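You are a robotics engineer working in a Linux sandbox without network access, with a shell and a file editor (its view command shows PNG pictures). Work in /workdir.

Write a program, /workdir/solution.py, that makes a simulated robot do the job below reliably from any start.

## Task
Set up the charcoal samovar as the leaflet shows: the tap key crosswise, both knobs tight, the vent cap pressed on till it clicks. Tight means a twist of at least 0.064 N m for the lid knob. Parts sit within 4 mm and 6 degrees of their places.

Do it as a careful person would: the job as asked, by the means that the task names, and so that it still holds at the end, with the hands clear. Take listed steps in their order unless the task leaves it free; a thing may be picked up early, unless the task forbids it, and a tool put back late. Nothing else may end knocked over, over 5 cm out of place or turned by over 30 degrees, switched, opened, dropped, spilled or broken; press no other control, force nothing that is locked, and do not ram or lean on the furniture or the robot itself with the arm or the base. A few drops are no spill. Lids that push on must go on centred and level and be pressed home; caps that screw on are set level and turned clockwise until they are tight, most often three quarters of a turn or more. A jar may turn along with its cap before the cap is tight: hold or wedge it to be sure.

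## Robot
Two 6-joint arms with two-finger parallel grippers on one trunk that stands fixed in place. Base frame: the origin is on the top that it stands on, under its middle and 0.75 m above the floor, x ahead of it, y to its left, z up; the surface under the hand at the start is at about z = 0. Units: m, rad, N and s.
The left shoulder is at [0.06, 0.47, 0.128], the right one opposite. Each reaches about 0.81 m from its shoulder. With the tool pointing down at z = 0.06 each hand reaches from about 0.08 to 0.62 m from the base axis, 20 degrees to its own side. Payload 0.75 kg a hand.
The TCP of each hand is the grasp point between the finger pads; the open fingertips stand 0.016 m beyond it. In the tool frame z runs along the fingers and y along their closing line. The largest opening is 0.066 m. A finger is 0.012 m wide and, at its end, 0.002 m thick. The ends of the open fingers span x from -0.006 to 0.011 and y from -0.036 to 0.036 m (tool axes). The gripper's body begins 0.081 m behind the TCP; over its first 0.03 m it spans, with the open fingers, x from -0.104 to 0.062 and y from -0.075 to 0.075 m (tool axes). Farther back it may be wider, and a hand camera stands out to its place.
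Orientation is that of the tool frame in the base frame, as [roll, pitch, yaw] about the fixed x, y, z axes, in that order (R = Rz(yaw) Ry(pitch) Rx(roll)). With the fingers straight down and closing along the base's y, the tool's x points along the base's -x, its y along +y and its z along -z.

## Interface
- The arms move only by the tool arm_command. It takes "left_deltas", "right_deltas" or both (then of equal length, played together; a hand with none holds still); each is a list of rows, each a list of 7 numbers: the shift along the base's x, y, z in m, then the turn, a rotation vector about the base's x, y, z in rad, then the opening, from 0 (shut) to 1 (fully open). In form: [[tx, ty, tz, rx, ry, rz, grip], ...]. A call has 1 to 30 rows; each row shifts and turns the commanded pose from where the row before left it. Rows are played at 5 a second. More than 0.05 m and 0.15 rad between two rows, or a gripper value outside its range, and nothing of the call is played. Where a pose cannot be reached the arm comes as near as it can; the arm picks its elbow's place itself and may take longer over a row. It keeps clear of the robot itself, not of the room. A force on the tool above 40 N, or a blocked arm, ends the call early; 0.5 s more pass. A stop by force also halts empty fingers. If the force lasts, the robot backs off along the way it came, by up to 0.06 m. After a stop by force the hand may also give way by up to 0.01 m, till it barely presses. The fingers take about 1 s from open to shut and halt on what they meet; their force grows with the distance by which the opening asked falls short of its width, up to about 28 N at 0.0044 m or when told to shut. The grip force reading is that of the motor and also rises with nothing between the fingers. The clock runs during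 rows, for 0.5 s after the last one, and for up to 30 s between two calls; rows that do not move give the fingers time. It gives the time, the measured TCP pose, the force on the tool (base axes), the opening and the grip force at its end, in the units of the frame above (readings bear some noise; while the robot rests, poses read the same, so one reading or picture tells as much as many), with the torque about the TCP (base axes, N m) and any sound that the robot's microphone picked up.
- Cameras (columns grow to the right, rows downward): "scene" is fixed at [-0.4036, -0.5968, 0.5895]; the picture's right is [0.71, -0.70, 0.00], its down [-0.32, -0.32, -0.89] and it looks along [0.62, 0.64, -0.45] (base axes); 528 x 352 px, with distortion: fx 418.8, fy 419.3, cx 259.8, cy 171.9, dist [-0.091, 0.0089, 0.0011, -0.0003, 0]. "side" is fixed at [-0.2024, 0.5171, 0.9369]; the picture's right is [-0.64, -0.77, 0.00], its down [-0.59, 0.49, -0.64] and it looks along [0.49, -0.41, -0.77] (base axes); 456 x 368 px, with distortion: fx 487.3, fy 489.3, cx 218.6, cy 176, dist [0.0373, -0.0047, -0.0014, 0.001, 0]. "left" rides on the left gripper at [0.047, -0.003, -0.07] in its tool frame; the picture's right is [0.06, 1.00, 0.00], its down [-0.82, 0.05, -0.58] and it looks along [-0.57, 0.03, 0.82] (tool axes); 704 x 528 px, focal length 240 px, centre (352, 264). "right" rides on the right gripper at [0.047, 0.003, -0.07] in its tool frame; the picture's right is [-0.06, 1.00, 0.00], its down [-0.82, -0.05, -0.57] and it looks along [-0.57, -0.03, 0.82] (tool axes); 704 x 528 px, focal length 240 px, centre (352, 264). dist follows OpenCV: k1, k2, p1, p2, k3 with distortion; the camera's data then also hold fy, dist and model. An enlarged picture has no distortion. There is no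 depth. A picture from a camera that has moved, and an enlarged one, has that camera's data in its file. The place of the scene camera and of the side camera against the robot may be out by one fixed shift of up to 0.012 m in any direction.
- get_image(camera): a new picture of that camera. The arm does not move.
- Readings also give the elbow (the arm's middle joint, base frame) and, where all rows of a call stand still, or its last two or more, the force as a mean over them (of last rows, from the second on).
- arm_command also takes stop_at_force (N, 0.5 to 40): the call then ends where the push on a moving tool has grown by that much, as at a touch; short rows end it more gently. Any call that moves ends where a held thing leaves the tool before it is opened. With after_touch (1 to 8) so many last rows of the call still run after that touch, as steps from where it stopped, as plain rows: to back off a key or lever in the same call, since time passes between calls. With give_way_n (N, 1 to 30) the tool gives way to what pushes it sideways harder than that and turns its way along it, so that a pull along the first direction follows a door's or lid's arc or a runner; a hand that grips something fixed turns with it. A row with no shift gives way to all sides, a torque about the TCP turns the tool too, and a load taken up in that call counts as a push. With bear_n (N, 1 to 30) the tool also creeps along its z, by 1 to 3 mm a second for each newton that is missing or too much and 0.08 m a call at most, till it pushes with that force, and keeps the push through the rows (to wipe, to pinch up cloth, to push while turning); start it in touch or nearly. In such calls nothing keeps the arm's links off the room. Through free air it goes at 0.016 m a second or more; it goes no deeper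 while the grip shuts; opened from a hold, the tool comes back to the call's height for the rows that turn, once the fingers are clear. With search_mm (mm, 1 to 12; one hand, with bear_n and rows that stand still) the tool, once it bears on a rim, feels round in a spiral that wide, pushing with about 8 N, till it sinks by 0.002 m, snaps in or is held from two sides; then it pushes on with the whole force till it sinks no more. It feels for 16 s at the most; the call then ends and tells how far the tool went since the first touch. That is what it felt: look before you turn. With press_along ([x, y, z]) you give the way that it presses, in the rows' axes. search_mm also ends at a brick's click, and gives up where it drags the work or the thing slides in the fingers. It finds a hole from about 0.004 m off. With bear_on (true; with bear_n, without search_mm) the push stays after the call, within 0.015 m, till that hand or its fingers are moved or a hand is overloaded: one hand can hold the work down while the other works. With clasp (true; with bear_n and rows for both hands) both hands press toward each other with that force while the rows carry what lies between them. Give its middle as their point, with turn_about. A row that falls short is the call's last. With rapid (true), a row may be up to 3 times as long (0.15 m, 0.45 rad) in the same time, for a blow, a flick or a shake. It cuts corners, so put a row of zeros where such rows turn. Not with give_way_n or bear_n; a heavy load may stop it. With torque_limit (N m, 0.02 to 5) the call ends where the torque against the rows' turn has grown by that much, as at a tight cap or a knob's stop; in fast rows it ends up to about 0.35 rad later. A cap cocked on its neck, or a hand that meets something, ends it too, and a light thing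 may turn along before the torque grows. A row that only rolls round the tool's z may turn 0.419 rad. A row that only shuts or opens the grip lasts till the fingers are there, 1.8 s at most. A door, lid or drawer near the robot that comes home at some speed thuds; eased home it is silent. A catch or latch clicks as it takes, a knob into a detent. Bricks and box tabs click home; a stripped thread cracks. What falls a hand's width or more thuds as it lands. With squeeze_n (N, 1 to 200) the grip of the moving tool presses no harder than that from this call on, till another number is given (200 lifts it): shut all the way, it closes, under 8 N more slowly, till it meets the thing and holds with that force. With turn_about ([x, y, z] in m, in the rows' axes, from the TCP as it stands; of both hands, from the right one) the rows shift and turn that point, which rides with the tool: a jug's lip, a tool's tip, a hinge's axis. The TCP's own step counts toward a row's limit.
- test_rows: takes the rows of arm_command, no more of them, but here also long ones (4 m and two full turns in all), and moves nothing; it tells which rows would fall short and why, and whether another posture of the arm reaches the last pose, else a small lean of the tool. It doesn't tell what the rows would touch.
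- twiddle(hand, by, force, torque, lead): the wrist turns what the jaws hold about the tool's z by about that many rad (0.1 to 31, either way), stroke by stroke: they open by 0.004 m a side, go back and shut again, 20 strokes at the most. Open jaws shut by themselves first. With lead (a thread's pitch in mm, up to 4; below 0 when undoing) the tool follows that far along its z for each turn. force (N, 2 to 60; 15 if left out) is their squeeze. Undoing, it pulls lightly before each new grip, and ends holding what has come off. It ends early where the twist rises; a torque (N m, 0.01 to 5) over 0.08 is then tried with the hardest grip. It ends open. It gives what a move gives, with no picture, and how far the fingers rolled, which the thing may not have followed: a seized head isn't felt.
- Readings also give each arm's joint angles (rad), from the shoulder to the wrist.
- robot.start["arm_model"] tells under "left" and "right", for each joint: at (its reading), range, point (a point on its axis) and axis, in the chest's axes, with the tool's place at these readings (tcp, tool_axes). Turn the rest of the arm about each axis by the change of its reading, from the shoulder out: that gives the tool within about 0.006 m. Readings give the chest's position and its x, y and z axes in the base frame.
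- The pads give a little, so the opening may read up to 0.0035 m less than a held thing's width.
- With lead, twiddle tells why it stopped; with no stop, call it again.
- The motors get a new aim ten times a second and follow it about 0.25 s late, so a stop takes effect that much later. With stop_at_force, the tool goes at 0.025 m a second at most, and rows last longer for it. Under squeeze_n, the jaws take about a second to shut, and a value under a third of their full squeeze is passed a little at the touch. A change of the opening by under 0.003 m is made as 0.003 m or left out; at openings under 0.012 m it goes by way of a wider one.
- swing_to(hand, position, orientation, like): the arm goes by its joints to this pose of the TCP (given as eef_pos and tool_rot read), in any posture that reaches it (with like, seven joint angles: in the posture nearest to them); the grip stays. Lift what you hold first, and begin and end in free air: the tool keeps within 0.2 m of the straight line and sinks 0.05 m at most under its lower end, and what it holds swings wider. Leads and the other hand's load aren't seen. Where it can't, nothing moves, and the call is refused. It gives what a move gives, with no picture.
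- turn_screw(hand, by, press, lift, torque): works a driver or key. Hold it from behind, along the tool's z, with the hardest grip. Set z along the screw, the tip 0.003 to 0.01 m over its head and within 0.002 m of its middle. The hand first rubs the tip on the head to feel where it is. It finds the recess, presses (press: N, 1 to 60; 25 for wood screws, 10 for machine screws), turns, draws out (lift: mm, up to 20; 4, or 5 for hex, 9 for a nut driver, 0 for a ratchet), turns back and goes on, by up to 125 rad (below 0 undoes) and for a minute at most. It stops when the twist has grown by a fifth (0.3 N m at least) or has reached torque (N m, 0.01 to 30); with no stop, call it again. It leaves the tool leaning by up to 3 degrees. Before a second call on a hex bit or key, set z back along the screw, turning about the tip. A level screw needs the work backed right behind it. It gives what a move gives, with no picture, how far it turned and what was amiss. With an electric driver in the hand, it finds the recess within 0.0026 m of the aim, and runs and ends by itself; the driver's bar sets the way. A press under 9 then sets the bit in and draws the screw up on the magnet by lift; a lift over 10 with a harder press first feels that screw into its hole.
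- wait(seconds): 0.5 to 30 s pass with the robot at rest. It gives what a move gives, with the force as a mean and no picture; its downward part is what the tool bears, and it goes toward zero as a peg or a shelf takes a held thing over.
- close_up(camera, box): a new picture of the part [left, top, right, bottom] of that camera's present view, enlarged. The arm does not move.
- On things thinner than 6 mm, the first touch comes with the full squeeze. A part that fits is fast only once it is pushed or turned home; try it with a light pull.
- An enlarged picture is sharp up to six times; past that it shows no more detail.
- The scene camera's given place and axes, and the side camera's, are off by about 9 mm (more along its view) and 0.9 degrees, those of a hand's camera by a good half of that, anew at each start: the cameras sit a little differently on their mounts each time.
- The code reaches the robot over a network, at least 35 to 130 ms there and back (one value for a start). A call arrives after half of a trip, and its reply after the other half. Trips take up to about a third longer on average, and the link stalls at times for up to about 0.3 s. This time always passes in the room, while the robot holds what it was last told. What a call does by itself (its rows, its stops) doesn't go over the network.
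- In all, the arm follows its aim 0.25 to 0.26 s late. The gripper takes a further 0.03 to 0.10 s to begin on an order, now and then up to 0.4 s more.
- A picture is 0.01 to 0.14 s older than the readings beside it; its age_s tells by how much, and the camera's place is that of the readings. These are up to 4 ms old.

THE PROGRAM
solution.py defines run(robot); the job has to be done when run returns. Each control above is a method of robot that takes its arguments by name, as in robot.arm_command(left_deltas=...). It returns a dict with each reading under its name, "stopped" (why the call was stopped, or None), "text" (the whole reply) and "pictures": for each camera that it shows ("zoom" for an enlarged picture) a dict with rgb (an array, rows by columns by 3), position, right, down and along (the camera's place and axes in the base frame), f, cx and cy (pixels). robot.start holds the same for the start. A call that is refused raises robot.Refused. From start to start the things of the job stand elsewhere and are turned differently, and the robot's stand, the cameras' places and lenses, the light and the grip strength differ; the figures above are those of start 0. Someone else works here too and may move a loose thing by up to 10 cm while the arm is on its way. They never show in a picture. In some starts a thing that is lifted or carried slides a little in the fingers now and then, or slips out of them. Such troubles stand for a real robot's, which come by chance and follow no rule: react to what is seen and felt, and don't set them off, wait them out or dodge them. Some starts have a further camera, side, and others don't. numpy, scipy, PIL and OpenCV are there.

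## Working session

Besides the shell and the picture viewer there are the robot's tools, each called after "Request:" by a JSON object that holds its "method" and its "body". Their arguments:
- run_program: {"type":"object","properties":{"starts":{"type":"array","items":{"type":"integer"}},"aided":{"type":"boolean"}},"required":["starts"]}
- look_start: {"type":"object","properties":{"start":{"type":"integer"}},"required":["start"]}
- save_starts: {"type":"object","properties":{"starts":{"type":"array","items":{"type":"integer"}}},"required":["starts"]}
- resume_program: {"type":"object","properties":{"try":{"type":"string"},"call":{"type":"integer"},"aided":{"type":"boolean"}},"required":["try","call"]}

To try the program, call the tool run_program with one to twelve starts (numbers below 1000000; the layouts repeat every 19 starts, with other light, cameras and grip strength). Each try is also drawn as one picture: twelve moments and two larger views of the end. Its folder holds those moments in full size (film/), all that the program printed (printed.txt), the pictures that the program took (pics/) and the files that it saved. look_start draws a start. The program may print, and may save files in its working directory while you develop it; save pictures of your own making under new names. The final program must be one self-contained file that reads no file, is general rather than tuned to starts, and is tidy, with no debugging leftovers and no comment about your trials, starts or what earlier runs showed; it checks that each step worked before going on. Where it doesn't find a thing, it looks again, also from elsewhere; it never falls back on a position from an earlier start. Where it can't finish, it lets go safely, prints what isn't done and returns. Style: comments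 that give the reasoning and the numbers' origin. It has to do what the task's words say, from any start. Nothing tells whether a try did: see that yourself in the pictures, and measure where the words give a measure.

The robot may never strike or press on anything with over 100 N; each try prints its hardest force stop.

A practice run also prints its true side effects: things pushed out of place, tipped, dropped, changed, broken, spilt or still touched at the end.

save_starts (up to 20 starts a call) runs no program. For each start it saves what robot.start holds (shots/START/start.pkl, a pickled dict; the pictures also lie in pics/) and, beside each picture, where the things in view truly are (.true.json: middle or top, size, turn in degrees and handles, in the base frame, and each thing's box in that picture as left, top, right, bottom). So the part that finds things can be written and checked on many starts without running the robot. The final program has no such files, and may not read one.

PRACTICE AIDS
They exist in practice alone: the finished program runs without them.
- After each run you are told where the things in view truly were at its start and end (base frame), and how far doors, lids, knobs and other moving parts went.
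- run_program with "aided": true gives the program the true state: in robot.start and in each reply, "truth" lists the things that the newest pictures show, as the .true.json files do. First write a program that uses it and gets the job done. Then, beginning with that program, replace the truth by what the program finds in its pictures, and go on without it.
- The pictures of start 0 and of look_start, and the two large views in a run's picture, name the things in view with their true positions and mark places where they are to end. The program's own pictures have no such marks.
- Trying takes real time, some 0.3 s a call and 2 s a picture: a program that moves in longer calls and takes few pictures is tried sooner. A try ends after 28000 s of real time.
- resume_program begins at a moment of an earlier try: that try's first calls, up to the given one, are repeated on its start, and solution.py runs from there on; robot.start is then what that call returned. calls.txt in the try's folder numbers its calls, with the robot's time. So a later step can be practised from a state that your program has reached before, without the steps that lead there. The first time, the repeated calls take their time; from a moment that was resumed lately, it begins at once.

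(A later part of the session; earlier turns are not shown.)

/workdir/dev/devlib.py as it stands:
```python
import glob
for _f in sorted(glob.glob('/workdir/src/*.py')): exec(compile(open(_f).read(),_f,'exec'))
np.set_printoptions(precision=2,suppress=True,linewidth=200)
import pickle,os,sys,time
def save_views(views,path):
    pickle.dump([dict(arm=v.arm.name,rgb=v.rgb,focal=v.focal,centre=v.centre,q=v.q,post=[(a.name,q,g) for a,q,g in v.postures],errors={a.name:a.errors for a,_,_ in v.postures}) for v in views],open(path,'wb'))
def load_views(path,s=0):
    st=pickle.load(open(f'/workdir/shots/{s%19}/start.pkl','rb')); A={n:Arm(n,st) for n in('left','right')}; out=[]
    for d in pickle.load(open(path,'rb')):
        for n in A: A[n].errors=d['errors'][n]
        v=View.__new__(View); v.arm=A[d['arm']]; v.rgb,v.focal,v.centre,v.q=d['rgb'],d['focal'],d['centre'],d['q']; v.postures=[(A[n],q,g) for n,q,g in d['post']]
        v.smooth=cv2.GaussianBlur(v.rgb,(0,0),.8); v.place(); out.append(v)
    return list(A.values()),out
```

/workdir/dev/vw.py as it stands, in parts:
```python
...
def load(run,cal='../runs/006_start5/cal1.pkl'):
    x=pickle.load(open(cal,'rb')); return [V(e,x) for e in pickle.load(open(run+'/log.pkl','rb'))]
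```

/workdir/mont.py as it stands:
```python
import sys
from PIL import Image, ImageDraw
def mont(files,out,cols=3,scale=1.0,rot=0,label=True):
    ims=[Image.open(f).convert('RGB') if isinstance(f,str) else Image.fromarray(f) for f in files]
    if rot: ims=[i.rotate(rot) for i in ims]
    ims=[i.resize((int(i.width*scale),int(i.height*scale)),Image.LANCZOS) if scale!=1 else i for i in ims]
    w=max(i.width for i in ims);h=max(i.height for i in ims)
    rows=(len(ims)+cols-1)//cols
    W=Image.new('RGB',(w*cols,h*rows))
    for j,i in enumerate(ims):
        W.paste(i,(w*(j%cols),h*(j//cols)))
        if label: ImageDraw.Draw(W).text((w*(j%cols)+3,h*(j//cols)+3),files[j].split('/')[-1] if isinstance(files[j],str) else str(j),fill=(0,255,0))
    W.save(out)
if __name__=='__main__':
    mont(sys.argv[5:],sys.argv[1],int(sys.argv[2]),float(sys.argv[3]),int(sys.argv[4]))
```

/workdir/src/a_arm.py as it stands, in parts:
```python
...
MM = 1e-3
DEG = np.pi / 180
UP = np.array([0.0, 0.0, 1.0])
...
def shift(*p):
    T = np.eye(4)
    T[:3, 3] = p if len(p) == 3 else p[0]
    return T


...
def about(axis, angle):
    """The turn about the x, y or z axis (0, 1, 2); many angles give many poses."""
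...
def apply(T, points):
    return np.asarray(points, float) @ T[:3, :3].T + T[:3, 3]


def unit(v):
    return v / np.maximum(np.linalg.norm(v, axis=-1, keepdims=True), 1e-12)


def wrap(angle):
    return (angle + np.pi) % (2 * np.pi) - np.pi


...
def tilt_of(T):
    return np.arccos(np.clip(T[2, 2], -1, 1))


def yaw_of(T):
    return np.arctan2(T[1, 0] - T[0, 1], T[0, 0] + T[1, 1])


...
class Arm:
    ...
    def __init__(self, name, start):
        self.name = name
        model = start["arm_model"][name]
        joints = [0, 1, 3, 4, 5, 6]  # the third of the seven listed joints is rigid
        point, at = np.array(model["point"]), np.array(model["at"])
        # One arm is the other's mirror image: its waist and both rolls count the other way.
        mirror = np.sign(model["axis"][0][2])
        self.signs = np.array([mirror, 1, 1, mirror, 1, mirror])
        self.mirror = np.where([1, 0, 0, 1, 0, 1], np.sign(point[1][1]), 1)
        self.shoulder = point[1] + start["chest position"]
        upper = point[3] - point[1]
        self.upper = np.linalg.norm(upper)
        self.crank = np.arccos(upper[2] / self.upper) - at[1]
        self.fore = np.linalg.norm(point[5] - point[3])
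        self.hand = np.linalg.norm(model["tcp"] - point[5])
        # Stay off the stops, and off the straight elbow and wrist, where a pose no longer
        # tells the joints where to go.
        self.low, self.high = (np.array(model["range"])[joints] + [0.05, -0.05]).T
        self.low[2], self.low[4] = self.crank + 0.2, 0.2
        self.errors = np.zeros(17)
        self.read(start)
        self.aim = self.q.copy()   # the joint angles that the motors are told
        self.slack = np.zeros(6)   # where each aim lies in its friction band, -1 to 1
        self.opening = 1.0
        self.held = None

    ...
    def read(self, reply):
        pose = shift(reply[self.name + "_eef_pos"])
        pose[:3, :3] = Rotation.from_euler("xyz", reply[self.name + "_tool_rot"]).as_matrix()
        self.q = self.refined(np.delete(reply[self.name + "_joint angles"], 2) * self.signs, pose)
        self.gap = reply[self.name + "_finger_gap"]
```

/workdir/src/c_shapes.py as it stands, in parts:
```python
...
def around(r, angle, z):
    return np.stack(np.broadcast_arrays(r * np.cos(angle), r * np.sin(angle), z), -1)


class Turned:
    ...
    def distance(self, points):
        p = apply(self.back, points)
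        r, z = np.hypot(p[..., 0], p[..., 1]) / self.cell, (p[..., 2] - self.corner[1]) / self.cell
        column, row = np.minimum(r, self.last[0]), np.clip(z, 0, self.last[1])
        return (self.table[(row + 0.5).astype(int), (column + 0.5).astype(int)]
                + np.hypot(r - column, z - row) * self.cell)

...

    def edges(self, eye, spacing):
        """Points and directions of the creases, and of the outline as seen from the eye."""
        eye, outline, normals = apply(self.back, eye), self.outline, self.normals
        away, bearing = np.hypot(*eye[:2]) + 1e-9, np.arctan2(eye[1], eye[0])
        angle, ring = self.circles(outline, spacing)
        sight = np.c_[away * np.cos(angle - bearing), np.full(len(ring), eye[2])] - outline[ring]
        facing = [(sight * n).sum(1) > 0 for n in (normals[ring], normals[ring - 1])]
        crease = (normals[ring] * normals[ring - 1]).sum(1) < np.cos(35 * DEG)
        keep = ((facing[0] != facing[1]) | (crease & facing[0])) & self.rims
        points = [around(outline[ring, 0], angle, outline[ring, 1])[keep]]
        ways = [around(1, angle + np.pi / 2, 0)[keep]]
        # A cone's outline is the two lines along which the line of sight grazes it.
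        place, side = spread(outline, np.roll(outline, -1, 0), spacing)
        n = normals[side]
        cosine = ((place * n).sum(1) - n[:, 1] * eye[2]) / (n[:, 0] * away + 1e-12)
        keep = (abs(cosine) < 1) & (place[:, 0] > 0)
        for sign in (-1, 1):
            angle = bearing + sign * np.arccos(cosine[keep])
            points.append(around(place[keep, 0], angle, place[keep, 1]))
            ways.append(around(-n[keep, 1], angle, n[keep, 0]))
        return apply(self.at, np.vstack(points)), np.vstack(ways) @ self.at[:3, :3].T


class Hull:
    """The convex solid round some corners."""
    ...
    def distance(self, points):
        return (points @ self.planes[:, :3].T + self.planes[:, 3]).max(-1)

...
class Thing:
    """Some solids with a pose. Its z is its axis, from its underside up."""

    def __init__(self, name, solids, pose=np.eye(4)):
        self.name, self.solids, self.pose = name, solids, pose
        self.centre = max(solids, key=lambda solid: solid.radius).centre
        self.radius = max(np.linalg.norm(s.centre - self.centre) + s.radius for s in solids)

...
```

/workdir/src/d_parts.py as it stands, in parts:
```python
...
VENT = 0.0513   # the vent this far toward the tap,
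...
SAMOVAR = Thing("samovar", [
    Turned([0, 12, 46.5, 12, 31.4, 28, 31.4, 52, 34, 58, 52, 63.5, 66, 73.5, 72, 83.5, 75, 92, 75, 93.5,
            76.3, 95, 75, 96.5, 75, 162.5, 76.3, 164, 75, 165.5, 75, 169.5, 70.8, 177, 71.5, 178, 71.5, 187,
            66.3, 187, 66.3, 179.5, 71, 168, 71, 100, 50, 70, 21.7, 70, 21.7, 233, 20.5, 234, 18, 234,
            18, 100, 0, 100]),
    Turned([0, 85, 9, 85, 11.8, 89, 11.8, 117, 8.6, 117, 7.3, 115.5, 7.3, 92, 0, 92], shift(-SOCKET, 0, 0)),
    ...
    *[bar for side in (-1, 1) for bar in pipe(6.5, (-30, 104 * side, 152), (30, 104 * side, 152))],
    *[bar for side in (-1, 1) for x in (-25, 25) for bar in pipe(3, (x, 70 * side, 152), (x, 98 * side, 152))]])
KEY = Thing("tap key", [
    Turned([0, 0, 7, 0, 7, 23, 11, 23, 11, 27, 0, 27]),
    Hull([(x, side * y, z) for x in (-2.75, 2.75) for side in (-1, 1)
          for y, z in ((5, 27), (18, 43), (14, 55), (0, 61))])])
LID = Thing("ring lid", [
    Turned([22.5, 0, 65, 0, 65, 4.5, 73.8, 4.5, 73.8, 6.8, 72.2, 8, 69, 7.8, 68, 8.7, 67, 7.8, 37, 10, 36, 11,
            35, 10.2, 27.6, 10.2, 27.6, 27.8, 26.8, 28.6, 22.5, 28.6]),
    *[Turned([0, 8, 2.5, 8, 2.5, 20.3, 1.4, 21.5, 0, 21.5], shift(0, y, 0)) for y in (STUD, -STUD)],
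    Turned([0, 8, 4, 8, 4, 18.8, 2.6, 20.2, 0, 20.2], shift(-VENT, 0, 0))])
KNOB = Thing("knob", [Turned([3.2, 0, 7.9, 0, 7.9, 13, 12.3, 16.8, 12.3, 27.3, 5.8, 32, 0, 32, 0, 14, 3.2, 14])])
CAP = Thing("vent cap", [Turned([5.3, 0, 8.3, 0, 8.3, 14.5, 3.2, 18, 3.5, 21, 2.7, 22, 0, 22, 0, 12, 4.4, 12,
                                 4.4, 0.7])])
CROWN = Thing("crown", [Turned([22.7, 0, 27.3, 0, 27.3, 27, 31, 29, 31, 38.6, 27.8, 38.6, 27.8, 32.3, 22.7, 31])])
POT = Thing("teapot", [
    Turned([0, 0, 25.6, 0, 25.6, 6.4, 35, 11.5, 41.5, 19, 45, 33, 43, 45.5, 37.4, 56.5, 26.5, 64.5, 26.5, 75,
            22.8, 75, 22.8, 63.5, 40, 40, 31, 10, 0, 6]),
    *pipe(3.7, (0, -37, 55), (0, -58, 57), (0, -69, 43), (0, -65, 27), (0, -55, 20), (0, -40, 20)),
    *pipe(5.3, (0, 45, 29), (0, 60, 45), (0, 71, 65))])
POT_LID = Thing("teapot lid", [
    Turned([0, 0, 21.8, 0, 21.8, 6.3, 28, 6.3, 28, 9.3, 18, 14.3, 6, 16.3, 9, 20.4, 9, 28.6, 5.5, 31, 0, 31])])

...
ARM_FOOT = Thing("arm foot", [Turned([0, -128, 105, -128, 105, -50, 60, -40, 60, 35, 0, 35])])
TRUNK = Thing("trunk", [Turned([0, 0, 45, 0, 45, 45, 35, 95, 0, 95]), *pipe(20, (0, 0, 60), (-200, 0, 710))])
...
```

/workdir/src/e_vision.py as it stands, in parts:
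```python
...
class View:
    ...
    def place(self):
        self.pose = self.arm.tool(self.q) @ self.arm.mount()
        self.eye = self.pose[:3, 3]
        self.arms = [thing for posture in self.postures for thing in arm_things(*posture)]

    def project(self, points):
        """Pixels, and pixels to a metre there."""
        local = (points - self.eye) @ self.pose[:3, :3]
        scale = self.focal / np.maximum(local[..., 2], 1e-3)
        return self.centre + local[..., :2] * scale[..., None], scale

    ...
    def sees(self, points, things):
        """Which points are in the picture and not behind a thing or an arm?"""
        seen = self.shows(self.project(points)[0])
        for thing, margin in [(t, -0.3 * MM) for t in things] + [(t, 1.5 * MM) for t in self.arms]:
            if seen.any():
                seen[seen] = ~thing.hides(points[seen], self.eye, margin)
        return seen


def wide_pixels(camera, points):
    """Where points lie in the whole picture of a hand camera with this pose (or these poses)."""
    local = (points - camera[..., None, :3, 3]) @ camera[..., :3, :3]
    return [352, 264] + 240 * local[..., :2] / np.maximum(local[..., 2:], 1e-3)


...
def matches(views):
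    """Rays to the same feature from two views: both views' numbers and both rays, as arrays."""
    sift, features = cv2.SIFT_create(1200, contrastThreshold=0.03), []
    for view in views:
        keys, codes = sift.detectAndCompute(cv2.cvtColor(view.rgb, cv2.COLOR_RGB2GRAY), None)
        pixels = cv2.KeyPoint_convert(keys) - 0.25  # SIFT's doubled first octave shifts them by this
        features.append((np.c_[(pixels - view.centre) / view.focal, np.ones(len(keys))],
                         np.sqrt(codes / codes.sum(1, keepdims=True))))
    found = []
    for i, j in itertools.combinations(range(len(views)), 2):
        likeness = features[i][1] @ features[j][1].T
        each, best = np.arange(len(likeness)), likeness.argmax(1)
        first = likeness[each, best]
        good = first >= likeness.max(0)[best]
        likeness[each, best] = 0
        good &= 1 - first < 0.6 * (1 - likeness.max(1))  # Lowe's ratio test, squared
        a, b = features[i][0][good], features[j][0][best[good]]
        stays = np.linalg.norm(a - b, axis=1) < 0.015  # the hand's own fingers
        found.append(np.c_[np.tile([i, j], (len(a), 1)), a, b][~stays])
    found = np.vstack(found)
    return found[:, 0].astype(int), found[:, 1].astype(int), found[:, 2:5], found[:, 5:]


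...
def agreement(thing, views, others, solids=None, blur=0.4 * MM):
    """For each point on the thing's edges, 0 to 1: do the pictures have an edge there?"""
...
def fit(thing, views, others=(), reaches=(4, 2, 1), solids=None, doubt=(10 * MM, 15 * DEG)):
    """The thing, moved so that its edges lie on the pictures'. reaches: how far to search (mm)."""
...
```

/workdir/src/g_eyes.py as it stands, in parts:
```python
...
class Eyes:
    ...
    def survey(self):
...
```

Request:
{"method": "run_program", "body": {"starts": [0,3,8,12,1,7]}}

```text
start 0: the program ran to its end; ended at 108 s after 61 calls; force stops 0; side effects: none; picture: runs/012_start0/film.png
truly, at the start (base frame, m): tap key middle [0.225, 0.125, 0.039], turned -117.0 degrees; ring lid middle [0.335, 0.197, 0.023], turned -90.0 degrees; samovar crown middle [0.198, 0.25, 0.028], turned -17.0 degrees; small teapot middle [0.359, -0.255, 0.046], turned 51.0 degrees; small teapot lid middle [0.169, -0.298, 0.024], turned -36.0 degrees; lid knob middle [0.223, -0.223, 0.021], turned -19.0 degrees; lid knob middle [0.145, -0.211, 0.021], turned 110.0 degrees; steam vent cap middle [0.118, 0.107, 0.01], turned -134.0 degrees; charcoal samovar middle [0.269, -0.025, 0.125], turned -90.0 degrees; tea board middle [0.275, -0.025, 0.017], turned -90.0 degrees; charcoal samovar leaflet middle [0.539, 0.28, 0.133], turned -91.0 degrees
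truly, at the end (base frame, m): tap key middle [0.225, 0.125, 0.039], turned -117.0 degrees; ring lid middle [0.335, 0.197, 0.023], turned -90.0 degrees; samovar crown middle [0.198, 0.25, 0.028], turned -17.0 degrees; small teapot middle [0.359, -0.255, 0.046], turned 51.0 degrees; small teapot lid middle [0.169, -0.298, 0.024], turned -36.0 degrees; lid knob middle [0.223, -0.223, 0.021], turned -19.0 degrees; lid knob middle [0.145, -0.211, 0.021], turned 110.0 degrees; steam vent cap middle [0.118, 0.107, 0.01], turned -134.0 degrees; charcoal samovar leaflet middle [0.539, 0.28, 0.133], turned -91.0 degrees; scrap tray middle [0.035, 0.645, 0.014], turned -90.0 degrees
108.2 6.02081561088562 1991
[-0.67  0.06 -0.13  1.38  0.03  1.68] [ 8.32  0.71 -8.9 ] [-0.12 -0.53  0.01] [-0.02 -0.7  -0.18] [0.15 0.01]
[-0.2  -0.    0.13 -0.11  1.18  2.65] [ 2.17 -4.03 -0.67] [ 0.43 -0.33  0.05] [0.02 0.7  0.18] [-0.03 -0.01]

start 3: the program ran to its end; ended at 109 s after 61 calls; force stops 0; side effects: none; picture: runs/012_start3/film.png
truly, at the start (base frame, m): tap key middle [0.051, 0.15, 0.01], turned -100.0 degrees; ring lid middle [0.335, 0.197, 0.023], turned -90.0 degrees; samovar crown middle [0.154, 0.294, 0.026], turned -169.0 degrees; small teapot middle [0.369, -0.321, 0.046], turned 123.0 degrees; small teapot lid middle [0.214, -0.282, 0.024], turned -175.0 degrees; lid knob middle [0.134, -0.244, 0.02], turned -40.0 degrees; lid knob middle [0.201, -0.192, 0.021], turned 153.0 degrees; steam vent cap middle [0.225, -0.15, 0.019], turned -90.0 degrees; charcoal samovar middle [0.269, -0.025, 0.125], turned -90.0 degrees; tea board middle [0.275, -0.025, 0.017], turned -90.0 degrees; charcoal samovar leaflet middle [0.54, 0.275,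 0.133], turned -90.0 degrees
truly, at the end (base frame, m): tap key middle [0.051, 0.15, 0.01], turned -100.0 degrees; ring lid middle [0.335, 0.197, 0.023], turned -90.0 degrees; samovar crown middle [0.154, 0.294, 0.026], turned -169.0 degrees; small teapot middle [0.369, -0.321, 0.046], turned 123.0 degrees; small teapot lid middle [0.214, -0.282, 0.024], turned -175.0 degrees; lid knob middle [0.134, -0.244, 0.02], turned -40.0 degrees; lid knob middle [0.201, -0.192, 0.021], turned 153.0 degrees; steam vent cap middle [0.225, -0.15, 0.019], turned -90.0 degrees; charcoal samovar leaflet middle [0.54, 0.275, 0.133], turned -90.0 degrees; scrap tray middle [0.035, 0.645, 0.014], turned -90.0 degrees
109.4 6.411144256591797 2765
[-0.17 -0.08 -0.02  1.72  1.47 -1.84] [-2.06 -3.05  0.53] [ 0.18  0.47 -0.  ] [ 0.02 -0.73 -0.14] [0.18 0.12]
[ 0.75  0.31 -0.19 -1.09 -0.37  1.04] [-4.72  4.72  6.92] [-0.11  0.08 -0.02] [-0.02  0.73  0.14] [-0.09 -0.12]

start 8: the program ran to its end; ended at 125 s after 63 calls; force stops 0; side effects: none; picture: runs/012_start8/film.png
truly, at the start (base frame, m): tap key middle [0.078, -0.206, 0.01], turned 35.0 degrees; ring lid middle [0.351, 0.254, 0.023], turned 175.0 degrees; samovar crown middle [0.178, 0.279, 0.028], turned -104.0 degrees; small teapot middle [0.395, -0.287, 0.046], turned 129.0 degrees; small teapot lid middle [0.243, -0.299, 0.024], turned -123.0 degrees; lid knob middle [0.129, -0.17, 0.02], turned 72.0 degrees; lid knob middle [0.245, -0.203, 0.021], turned -5.0 degrees; steam vent cap middle [0.13, -0.135, 0.016], turned -60.0 degrees; charcoal samovar middle [0.269, -0.025, 0.125], turned -90.0 degrees; charcoal samovar leaflet middle [0.547, 0.228, 0.133], turned -90.0 degrees
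truly, at the end (base frame, m): tap key middle [0.078, -0.206, 0.01], turned 35.0 degrees; ring lid middle [0.351, 0.254, 0.023], turned 175.0 degrees; samovar crown middle [0.178, 0.279, 0.028], turned -104.0 degrees; small teapot middle [0.395, -0.287, 0.046], turned 129.0 degrees; small teapot lid middle [0.243, -0.299, 0.024], turned -123.0 degrees; lid knob middle [0.129, -0.17, 0.02], turned 72.0 degrees; lid knob middle [0.245, -0.203, 0.021], turned -5.0 degrees; steam vent cap middle [0.13, -0.135, 0.016], turned -60.0 degrees; charcoal samovar leaflet middle [0.547, 0.228, 0.133], turned -90.0 degrees
124.6 3.427201509475708 1040
[ 0.02  0.5   0.25 -1.3  -2.26 -2.38] [0.65 5.53 1.18] [ 0.05  0.5  -0.05] [0.01 2.42 0.09] [-0.06 -0.06]
[ 0.36  0.6   0.09 -3.68 -0.76 -0.94] [-7.21 -0.21  1.7 ] [ 0.28  0.11 -0.01] [-0.01 -2.42 -0.09] [0.01 0.06]

start 12: the program ran to its end; ended at 109 s after 61 calls; force stops 0; side effects: none; picture: runs/012_start12/film.png
truly, at the start (base frame, m): tap key middle [0.247, 0.218, 0.018], turned -25.0 degrees; ring lid middle [0.407, 0.284, 0.023], turned -90.0 degrees; samovar crown middle [0.195, 0.345, 0.025], turned 114.0 degrees; small teapot middle [0.497, -0.188, 0.042], turned 30.0 degrees; small teapot lid middle [0.244, -0.248, 0.024], turned 134.0 degrees; lid knob middle [0.285, -0.178, 0.02], turned 119.0 degrees; lid knob middle [0.102, 0.048, 0.013], turned 159.0 degrees; steam vent cap middle [0.193, 0.169, 0.016], turned 3.0 degrees; charcoal samovar middle [0.319, 0.025, 0.125], turned -90.0 degrees; tea board middle [0.325, 0.025, 0.017], turned -90.0 degrees; charcoal samovar leaflet middle [0.59, 0.325, 0.133], turned -90.0 degrees
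truly, at the end (base frame, m): tap key middle [0.247, 0.218, 0.018], turned -25.0 degrees; ring lid middle [0.407, 0.284, 0.023], turned -90.0 degrees; samovar crown middle [0.195, 0.345, 0.025], turned 114.0 degrees; small teapot middle [0.497, -0.188, 0.042], turned 30.0 degrees; small teapot lid middle [0.244, -0.248, 0.024], turned 134.0 degrees; lid knob middle [0.285, -0.178, 0.02], turned 119.0 degrees; lid knob middle [0.102, 0.048, 0.013], turned 159.0 degrees; steam vent cap middle [0.193, 0.169, 0.016], turned 3.0 degrees; charcoal samovar leaflet middle [0.59, 0.325, 0.133], turned -90.0 degrees; scrap tray middle [0.085, 0.695, 0.014], turned -90.0 degrees
109.3 3.7890067100524902 1540
[-1.39 -0.1  -0.07  3.41 -0.86 -2.38] [ 6.59  3.87 -3.03] [-0.25  0.22 -0.05] [-0.06  0.15 -0.1 ] [0.01 0.03]
[-0.95  0.07 -0.31  2.04  0.9   1.43] [10.38 -6.15 -0.48] [0.34 0.5  0.05] [ 0.06 -0.15  0.1 ] [ 0.05 -0.03]

start 1: the program ran to its end; ended at 107 s after 61 calls; force stops 0; side effects: none; picture: runs/012_start1/film.png
truly, at the start (base frame, m): tap key middle [0.13, 0.15, 0.041], turned -90.0 degrees; ring lid middle [0.262, 0.326, 0.023], turned -50.0 degrees; samovar crown middle [0.062, 0.267, 0.025], turned 47.0 degrees; small teapot middle [0.344, -0.222, 0.046], turned -64.0 degrees; small teapot lid middle [0.169, -0.279, 0.024], turned 37.0 degrees; lid knob middle [0.196, 0.171, 0.021], turned -1.0 degrees; lid knob middle [0.115, -0.13, 0.024], turned -90.0 degrees; steam vent cap middle [0.153, -0.124, 0.017], turned 50.0 degrees; charcoal samovar middle [0.219, 0.025, 0.125], turned -90.0 degrees; tea board middle [0.225, 0.025, 0.017], turned -90.0 degrees; charcoal samovar leaflet middle [0.489, 0.311, 0.133], turned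 -90.0 degrees
truly, at the end (base frame, m): tap key middle [0.13, 0.15, 0.041], turned -90.0 degrees; ring lid middle [0.262, 0.326, 0.023], turned -50.0 degrees; samovar crown middle [0.062, 0.267, 0.025], turned 47.0 degrees; small teapot middle [0.344, -0.222, 0.046], turned -64.0 degrees; small teapot lid middle [0.169, -0.279, 0.024], turned 37.0 degrees; lid knob middle [0.196, 0.171, 0.021], turned -1.0 degrees; lid knob middle [0.115, -0.13, 0.024], turned -90.0 degrees; steam vent cap middle [0.153, -0.124, 0.017], turned 50.0 degrees; charcoal samovar leaflet middle [0.489, 0.311, 0.133], turned -90.0 degrees
107.3 3.263861894607544 1324
[ 0.15  0.11 -0.15  1.34  2.32  1.87] [-1.95  0.91 -8.01] [-0.01  0.46  0.01] [ 0.01 -0.34 -0.13] [ 0.07 -0.02]
[ 0.17  0.1  -0.27  1.42 -0.55 -3.44] [-0.79 -2.39 -4.22] [-0.18  0.01 -0.02] [-0.01  0.34  0.13] [0.02 0.02]

start 7: the program ran to its end; ended at 112 s after 61 calls; force stops 0; side effects: none; picture: runs/012_start7/film.png
truly, at the start (base frame, m): tap key middle [0.223, 0.175, 0.039], turned -54.0 degrees; ring lid middle [0.343, 0.27, 0.023], turned -7.0 degrees; samovar crown middle [0.162, 0.318, 0.028], turned -153.0 degrees; small teapot middle [0.309, -0.235, 0.046], turned -114.0 degrees; small teapot lid middle [0.171, -0.225, 0.024], turned 8.0 degrees; lid knob middle [0.165, -0.07, 0.024], turned -90.0 degrees; lid knob middle [0.053, -0.151, 0.013], turned 5.0 degrees; steam vent cap middle [0.225, -0.1, 0.019], turned -90.0 degrees; charcoal samovar middle [0.269, 0.025, 0.125], turned -90.0 degrees; tea board middle [0.275, 0.025, 0.017], turned -90.0 degrees; charcoal samovar leaflet middle [0.539, 0.295, 0.133], turned -90.0 degrees
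truly, at the end (base frame, m): tap key middle [0.223, 0.175, 0.039], turned -54.0 degrees; ring lid middle [0.343, 0.27, 0.023], turned -7.0 degrees; samovar crown middle [0.162, 0.318, 0.028], turned -153.0 degrees; small teapot middle [0.309, -0.235, 0.046], turned -114.0 degrees; small teapot lid middle [0.171, -0.225, 0.024], turned 8.0 degrees; lid knob middle [0.165, -0.07, 0.024], turned -90.0 degrees; lid knob middle [0.053, -0.151, 0.013], turned 5.0 degrees; steam vent cap middle [0.225, -0.1, 0.019], turned -90.0 degrees; charcoal samovar leaflet middle [0.539, 0.295, 0.133], turned -90.0 degrees
111.7 6.851490259170532 1850
[ 1.56 -0.01 -0.27 -3.49  1.84  1.22] [ 3.13 -0.42 -3.35] [-0.26 -0.22  0.01] [0.07 0.86 0.17] [-0.06 -0.03]
[ 1.1  -0.03 -0.07 -1.8  -0.8  -1.42] [-4.71  2.41  1.08] [-0.31 -0.35 -0.03] [-0.07 -0.86 -0.17] [-0.05  0.03]
```

```bash
ls /workdir/runs
```

```text
002_start1
003_start5
004_start5
005_start5
006_start5
006_start7
007_start5
008_start5
009_start5
010_start5
011_start0
011_start3
012_start0
012_start1
012_start12
012_start3
012_start7
012_start8
```

```bash
cd /workdir; cat > /tmp/a.py <<'E'
import sys; sys.path.insert(0,'/workdir/dev')
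from draw import *
import json
ims=[]
for s in(0,3,8,12,1,7):
    arms,V=load_views(f'runs/012_start{s}/survey.pkl',s)
    for v in (V[2],V[16]):
        c=np.log(v.smooth[:300].astype(np.float32)+8); u=c[...,0]-c[...,1]; w=c[...,1]-c[...,2]
        ims+=[v.rgb[:300],np.clip(np.dstack([u*200+50,w*250+50,c[...,1]*0]),0,255).astype(np.uint8)]
mont(ims,'v/a.png',4,.68)
E
python3 /tmp/a.py
```

```text
(no output)
```

View /workdir/v/a.png

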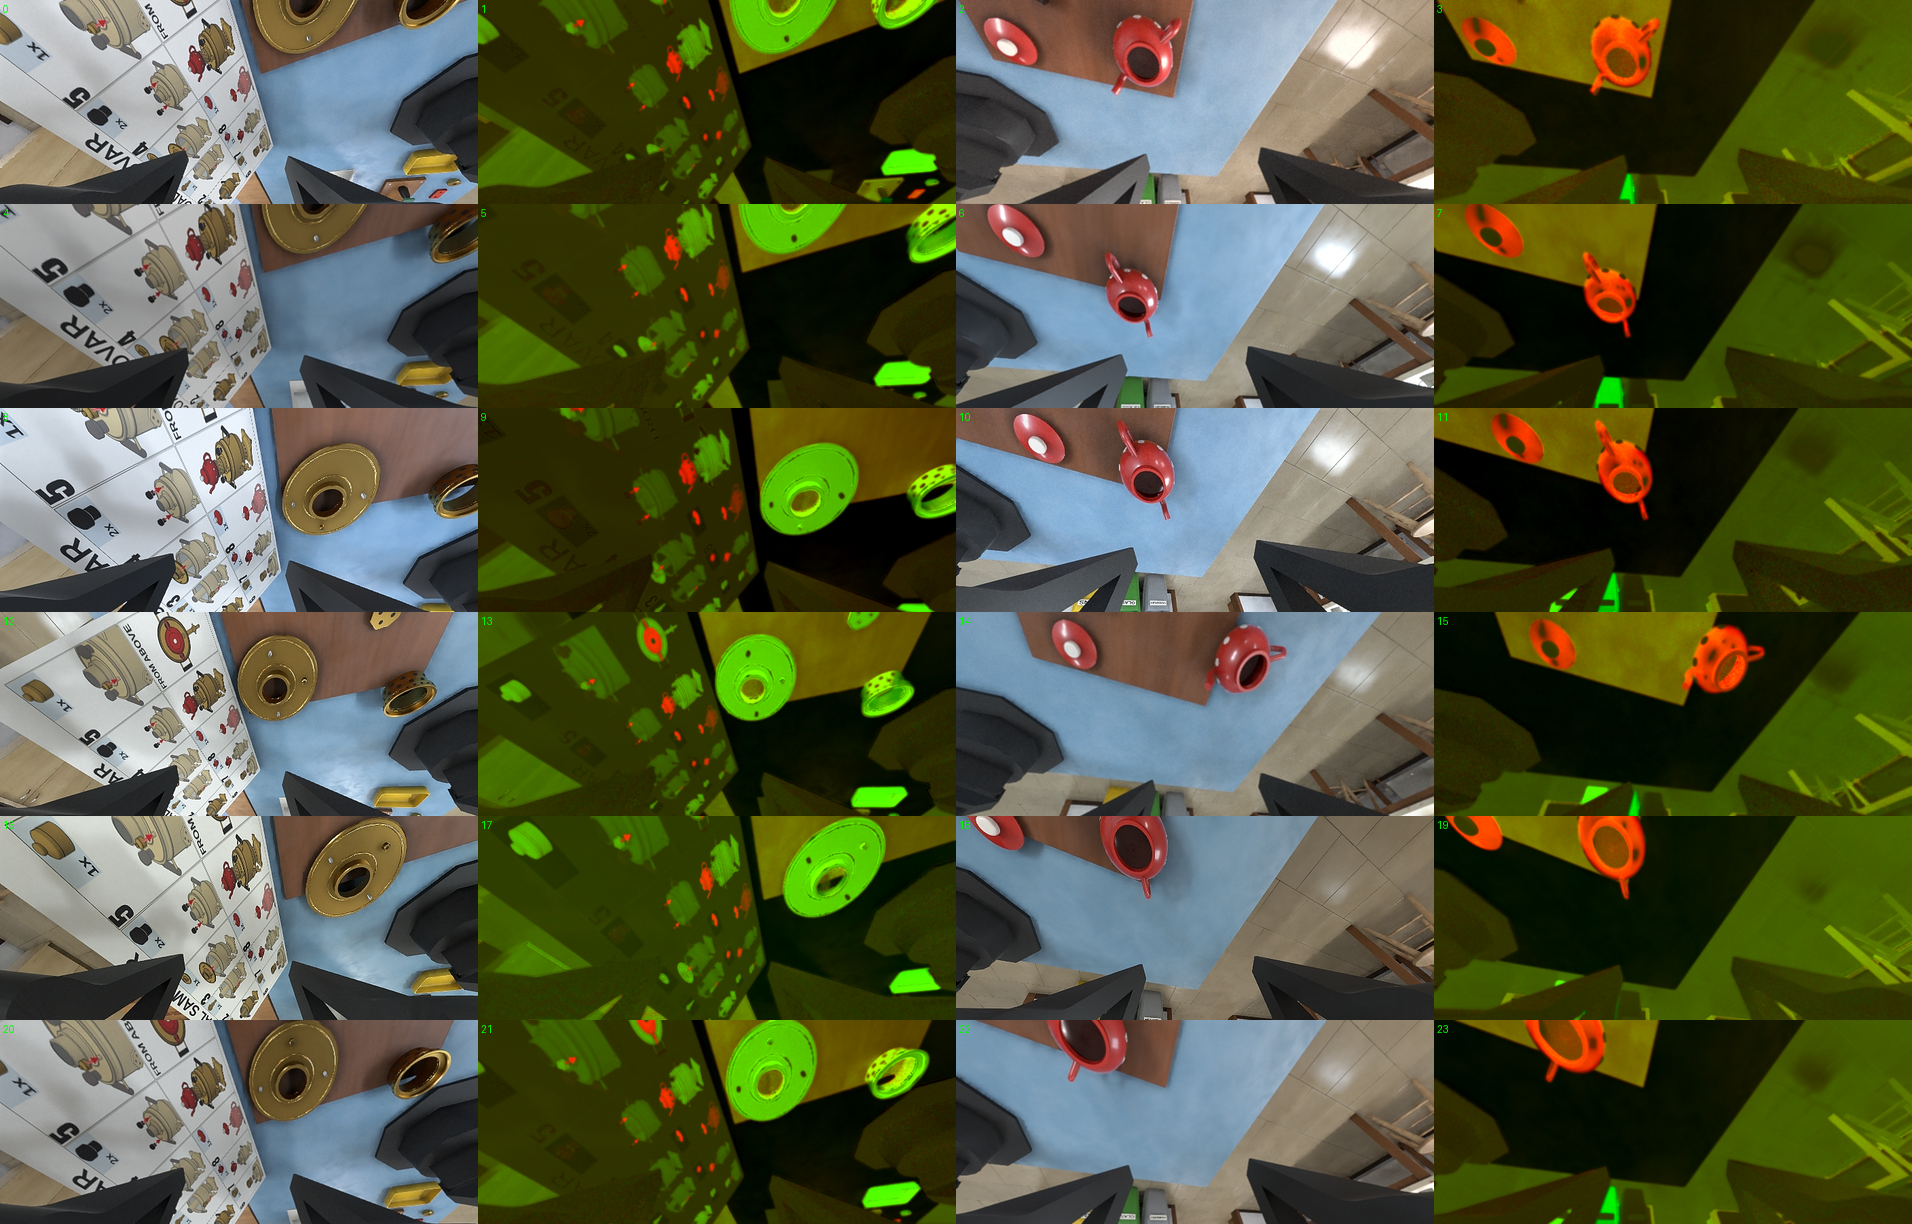

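```bash
cd /workdir; python3 - <<'E'
s=open('src/c_shapes.py').read()
s=s.replace('''    def edges(self, eye, spacing):
        """Points and directions of the creases''','''    def pieces(self):
        """Sets of points whose convex hulls together cover the solid."""
        rings = apply(self.at, around(self.outline[:, :1], np.arange(16) * np.pi / 8, self.outline[:, 1:]))
        return np.hstack([rings, np.roll(rings, -1, 0)])[self.normals[:, 0] > 0]

    def edges(self, eye, spacing):
        """Points and directions of the creases''')
s=s.replace('''    def edges(self, eye, spacing):
        points, piece''','''    def pieces(self):
        return [self.skin(0.02)]

    def edges(self, eye, spacing):
        points, piece''')
s=s.replace('''    def __init__(self, name, solids, pose=np.eye(4)):
        self.name, self.solids, self.pose = name, solids, pose
''','''    def __init__(self, name, solids, colour=None, tilts=(0,)):
        self.name, self.solids, self.pose = name, solids, np.eye(4)
        self.colour = colour
        self.tilts = np.array(tilts) * DEG  # at which it can lie on a table
        self.round = len(solids) == 1
''')
open('src/c_shapes.py','w').write(s)
s=open('src/d_parts.py').read()
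s=s.replace("(x, 98 * side, 152))]])","(x, 98 * side, 152))]],\n    BRASS)").replace("(14, 55), (0, 61))])])","(14, 55), (0, 61))])], BRASS, (0, 103))").replace("shift(-VENT, 0, 0))])","shift(-VENT, 0, 0))], BRASS)")
s=s.replace("0, 14, 3.2, 14])])","0, 14, 3.2, 14])],\n             BLACK, (0, 88, 180))").replace("4.4, 0.7])])","4.4, 0.7])], BRASS, (0, 90))").replace("22.7, 31])])","22.7, 31])],\n              BRASS, (0, 85, 180))").replace("(0, 71, 65))])","(0, 71, 65))], RED)").replace("5.5, 31, 0, 31])])","5.5, 31, 0, 31])],\n    RED, (0, 132))")
s=s.replace("BOARD = ","BRASS, RED, BLACK = range(3)\n\nBOARD = ")
open('src/d_parts.py','w').write(s)
s=open('src/e_vision.py').read()
s=s.replace('''def wide_pixels(''','''    def tint(self, colour):
        """How well each pixel has this colour, 0 to 1. Ratios of channels don't change with shade."""
        red, green, blue = np.moveaxis(np.log(self.smooth + np.float32(8)) - self.arm.cast, 2, 0)
        if colour == BRASS:  # green over blue is 0.5 to 1 on brass, 0.3 on the board
            margin = np.minimum(green - blue - 0.42, 0.75 - red + green)
        elif colour == RED:  # red over green is 1 and more on the teapot, 0.4 on the board
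            margin = np.minimum(red - green - 0.62, 0.3 - green + blue)
        else:
            margin = np.minimum(0.19 - np.hypot(red - green, green - blue), 0.5 * (np.log(115) - green))
        return np.clip(0.5 + margin / 0.16, 0, 1).astype(np.float32)

    def cover(self, things):
        """A picture that is 0 where these things or the arms are, and 1 elsewhere."""
        free = np.ones(self.rgb.shape[:2], np.uint8)
        for thing in [*things, *self.arms]:
            for piece in [piece for solid in thing.solids for piece in solid.pieces()]:
                pixels, scale = self.project(apply(thing.pose, piece))
                ahead = scale < self.focal / 0.004
                if ahead.sum() > 2:
                    cv2.fillConvexPoly(free, cv2.convexHull(pixels[ahead].clip(-2e4, 2e4).astype(np.int32)), 0)
        return cv2.erode(free, np.ones((3, 3)), iterations=int(self.focal / 120)).astype(np.float32)


def wide_pixels(''').replace("        return seen\n\n\n    def tint","        return seen\n\n    def tint")
s=s.replace('''    for view in views:
        view.place()
    miss, p''','''        # The fingers, low in every picture, are grey: they tell the camera's colour cast.
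        grey = np.log(np.median([v.smooth[400:460, 150:200] for v in views if v.arm is arm], (0, 1, 2)) + 8)
        arm.cast = grey - grey.mean()
    for view in views:
        view.place()
    miss, p''')
s+='''

def spun(thing, views, others):
    """The thing, turned about its axis to where its handles, studs and the like are seen."""
    turns = [thing.at(thing.pose @ T) for T in about(2, np.arange(0, 360, 4) * DEG)]
    return max(turns, key=lambda t: (agreement(t, views, others, t.solids[1:], 1.5 * MM) - 0.35).sum())


# ---------------------------------------------------------------- finding a part by its colour

class Votes:
    """A grid of cells, each with the share of the views in which it has a colour."""

    def __init__(self, views, colour, others, low, high, cell):
        self.low, self.cell = np.array(low), cell
        grid = np.stack(np.meshgrid(*map(np.arange, low, high, [cell] * 3), indexing="ij"), -1)
        flat = grid.astype(np.float32).reshape(len(grid), -1, 3)
        total = 0
        for view in views:
            free = view.cover(others)
            pixels, scale = view.project(flat)
            total = total + (scale < view.focal / 0.02)[..., None] * cv2.remap(
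                np.dstack([view.tint(colour) * free, free]), pixels.astype(np.float32), None, cv2.INTER_LINEAR)
        # What only one or two views show can't be told from what lies behind it.
        share = total[..., 0] / (total[..., 1] + 0.7)
        self.share = (share ** 2).reshape(grid.shape[:3])

    def at(self, points):
        index = np.rint((points - self.low) / self.cell).astype(int).clip(0, np.array(self.share.shape) - 1)
        return self.share[index[..., 0], index[..., 1], index[..., 2]]

    def peaks(self, radius, count):
        """The middles (x, y) of the strongest patches of about this radius."""
        flat = self.share.max(2).astype(np.float32)
        size = 0.4 * radius / self.cell
        flat = cv2.GaussianBlur(flat, (0, 0), size) - 0.5 * cv2.GaussianBlur(flat, (0, 0), 3 * size)
        tops = np.argwhere(flat >= cv2.dilate(flat, np.ones((int(4 * size) | 1,) * 2)))
        return self.low[:2] + self.cell * tops[np.argsort(-flat[tuple(tops.T)])[:count]]

    def guesses(self, thing, place, floor):
        """For each way of lying: how well the thing, at its best near this place, fills the cells."""
        random = np.random.default_rng(0)
        skin = random.permutation(thing.skin(thing.radius / 10))[:150]
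        shell = thing.centre + random.uniform(-1, 1, (4000, 3)) * (thing.radius + 0.012)
        apart = thing.at(np.eye(4)).distance(shell)
        shell = shell[(apart > 0.004) & (apart < 0.012)][:100]
        steps = np.linspace(-1, 1, 9) * max(0.35 * thing.radius, 0.008)
        shifts = np.array(list(itertools.product(place[0] + steps, place[1] + steps, floor + np.array([1, 5, 9]) * MM)))
        found = []
        for tilt in thing.tilts:
            for yaw in [0] if thing.round and abs(np.sin(tilt)) < 0.1 else np.arange(0, 360, 20) * DEG:
                T = about(2, yaw) @ about(1, tilt) @ shift(-thing.centre)
                T = shift(0, 0, -apply(T, skin)[:, 2].min()) @ T
                score = (self.at(apply(T, skin) + shifts[:, None]).mean(1)
                         - 0.7 * self.at(apply(T, shell) + shifts[:, None]).mean(1))
                found.append((score.max(), thing.at(shift(shifts[score.argmax()]) @ T)))
        return sorted(found, key=lambda guess: -guess[0])


def leaning_board(points):
    """The leaflet: the steep plane on which most of the points lie, as a slab down to the table."""
    points = points[(abs(points - [0.4, 0, 0.17]) < [0.4, 0.65, 0.14]).all(1)]
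    random, best = np.random.default_rng(0), points[:0]
    for a, b, c in random.choice(points, (300, 3)) if len(points) else []:
        normal = unit(np.cross(b - a, c - a))
        on = points[abs((points - a) @ normal) < 3 * MM]
        if abs(normal[2]) < 0.7 and len(on) > len(best):
            best, facing = on, normal * np.sign(normal[2])
    if len(best) < 40:
        return None
    across = unit(np.cross(UP, facing))
    rise, middle = np.cross(facing, across), best.mean(0)
    ends = np.percentile((best - middle) @ across, [1, 99]) + [-0.03, 0.03]  # its margins are blank
    top = np.percentile(best[:, 2], 99) + 0.025
    face = np.array([middle + end * across + (z - middle[2]) / rise[2] * rise for end in ends for z in (0, top)])
    return Thing("leaflet", [Hull(np.vstack([face, face * [1, 1, 0] - 0.07 * facing * [1, 1, 0]]) / MM)])
'''
open('src/e_vision.py','w').write(s)
s=open('src/a_arm.py').read()
s=s.replace("        self.errors = np.zeros(17)\n","        self.errors = np.zeros(17)\n        self.cast = np.zeros(3)    # of its camera's colours\n")
open('src/a_arm.py','w').write(s)
E
cat >> dev/devlib.py <<'E'
def truth(s):
    import json
    T={}
    for f in glob.glob(f'/workdir/shots/{s%19}/pics/*.true.json'):
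        d=json.load(open(f))
        for t in (d if isinstance(d,list) else d['things']): T[(t['name'],tuple(t['centre']))]=t
    return list(T.values())
def recast(arms,views):
    for arm in arms:
        grey=np.log(np.median([v.smooth[400:460,150:200] for v in views if v.arm is arm],(0,1,2))+8); arm.cast=grey-grey.mean()
NAMES={'samovar':'charcoal samovar','tap key':'tap key','ring lid':'ring lid','knob':'lid knob','vent cap':'steam vent cap','crown':'samovar crown','teapot':'small teapot','teapot lid':'small teapot lid'}
def versus(t,T,off=0):
    n=NAMES[t.name.replace('left ','').replace('right ','').replace('second ','').replace('first ','')]; sk=t.skin(.003); c=apply(t.pose,(sk.min(0)+sk.max(0))/2)-off
    b=min([x for x in T if x['name']==n],key=lambda x:np.linalg.norm(x['centre']-c)); return (c-b['centre'])*1e3,round(tilt_of(t.pose)/DEG),b['tilt'],round(wrap(yaw_of(t.pose)-(b['yaw']+90)*DEG)/DEG)
E
cat > /tmp/a.py <<'E'
import sys; sys.path.insert(0,'/workdir/dev')
from draw import *
np.set_printoptions(precision=1)
for s in map(int,sys.argv[1:]):
    arms,V=load_views(f'runs/012_start{s}/survey.pkl',s); recast(arms,V); T=truth(s); t0=time.time()
    L=leaning_board(np.load(f'runs/012_start{s}/P.npy')); e=np.vstack(L.solids[0].ends); tl=[t for t in T if 'leaflet' in t['name']][0]
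    print(s,'cast',arms[0].cast*100,arms[1].cast*100,'leaflet',e.min(0)*1e3,e.max(0)*1e3,tl['centre'])
    known=[TRUNK,L]+[ARM_FOOT.at(shift(a.shoulder)) for a in arms]; off=0
    for th in(SAMOVAR,LID,CROWN,POT,POT_LID,KEY,KNOB,KNOB,CAP):
        cell=np.clip(th.radius/12,.003,.01)
        v=Votes(V,th.colour,known,(-.1,-.5,0),(.65,.5,2*th.centre[2]+.03),cell)
        G=sorted([v.guesses(th,p,0)[0] for p in v.peaks(th.radius,3)],key=lambda g:-g[0]); t=G[0][1]
        vs=sorted(V,key=lambda w:-w.sees(apply(t.pose,t.skin(t.radius/2)),known).mean()*w.project(t.middle)[1])[:6]
        f=fit(t,vs,known,reaches=np.array([3,2,1,.6])*cell/MM)
        print('  %-10s'%th.name,np.array([g[0] for g in G])*100,*versus(t,T,off),' fit',*versus(f,T,off),agreement(f,vs,known,blur=.8*MM).mean().round(2),round(time.time()-t0))
        if th is SAMOVAR: off=versus(f,T)[0]*MM
        known.append(f)
E
(OMP_NUM_THREADS=1 python3 /tmp/a.py 0 3 8 > /tmp/o1 2>&1 &  OMP_NUM_THREADS=1 python3 /tmp/a.py 12 1 7 > /tmp/o2 2>&1; wait); cat /tmp/o1 /tmp/o2
```

```text
/workdir/src/e_vision.py:282: RuntimeWarning: divide by zero encountered in scalar divide
  face = np.array([middle + end * across + (z - middle[2]) / rise[2] * rise for end in ends for z in (0, top)])
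/workdir/src/e_vision.py:282: RuntimeWarning: invalid value encountered in multiply
  face = np.array([middle + end * across + (z - middle[2]) / rise[2] * rise for end in ends for z in (0, top)])
Traceback (most recent call last):
  File "/tmp/a.py", line 6, in <module>
    L=leaning_board(np.load(f'runs/012_start{s}/P.npy')); e=np.vstack(L.solids[0].ends); tl=[t for t in T if 'leaflet' in t['name']][0]
  File "/workdir/src/e_vision.py", line 283, in leaning_board
    return Thing("leaflet", [Hull(np.vstack([face, face * [1, 1, 0] - 0.07 * facing * [1, 1, 0]]) / MM)])
                             ~~~~^^^^^^^^^^^^^^^^^^^^^^^^^^^^^^^^^^^^^^^^^^^^^^^^^^^^^^^^^^^^^^^^^^^^^^
  File "/workdir/src/c_shapes.py", line 86, in __init__
    hull = ConvexHull(corners)
  File "scipy/spatial/_qhull.pyx", line 2492, in scipy.spatial._qhull.ConvexHull.__init__
  File "scipy/spatial/_qhull.pyx", line 284, in scipy.spatial._qhull._Qhull.__init__
ValueError: Points cannot contain NaN
/workdir/src/e_vision.py:282: RuntimeWarning: divide by zero encountered in scalar divide
  face = np.array([middle + end * across + (z - middle[2]) / rise[2] * rise for end in ends for z in (0, top)])
/workdir/src/e_vision.py:282: RuntimeWarning: invalid value encountered in multiply
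  face = np.array([middle + end * across + (z - middle[2]) / rise[2] * rise for end in ends for z in (0, top)])
Traceback (most recent call last):
  File "/tmp/a.py", line 6, in <module>
    L=leaning_board(np.load(f'runs/012_start{s}/P.npy')); e=np.vstack(L.solids[0].ends); tl=[t for t in T if 'leaflet' in t['name']][0]
  File "/workdir/src/e_vision.py", line 283, in leaning_board
    return Thing("leaflet", [Hull(np.vstack([face, face * [1, 1, 0] - 0.07 * facing * [1, 1, 0]]) / MM)])
                             ~~~~^^^^^^^^^^^^^^^^^^^^^^^^^^^^^^^^^^^^^^^^^^^^^^^^^^^^^^^^^^^^^^^^^^^^^^
  File "/workdir/src/c_shapes.py", line 86, in __init__
    hull = ConvexHull(corners)
  File "scipy/spatial/_qhull.pyx", line 2492, in scipy.spatial._qhull.ConvexHull.__init__
  File "scipy/spatial/_qhull.pyx", line 284, in scipy.spatial._qhull._Qhull.__init__
ValueError: Points cannot contain NaN
```

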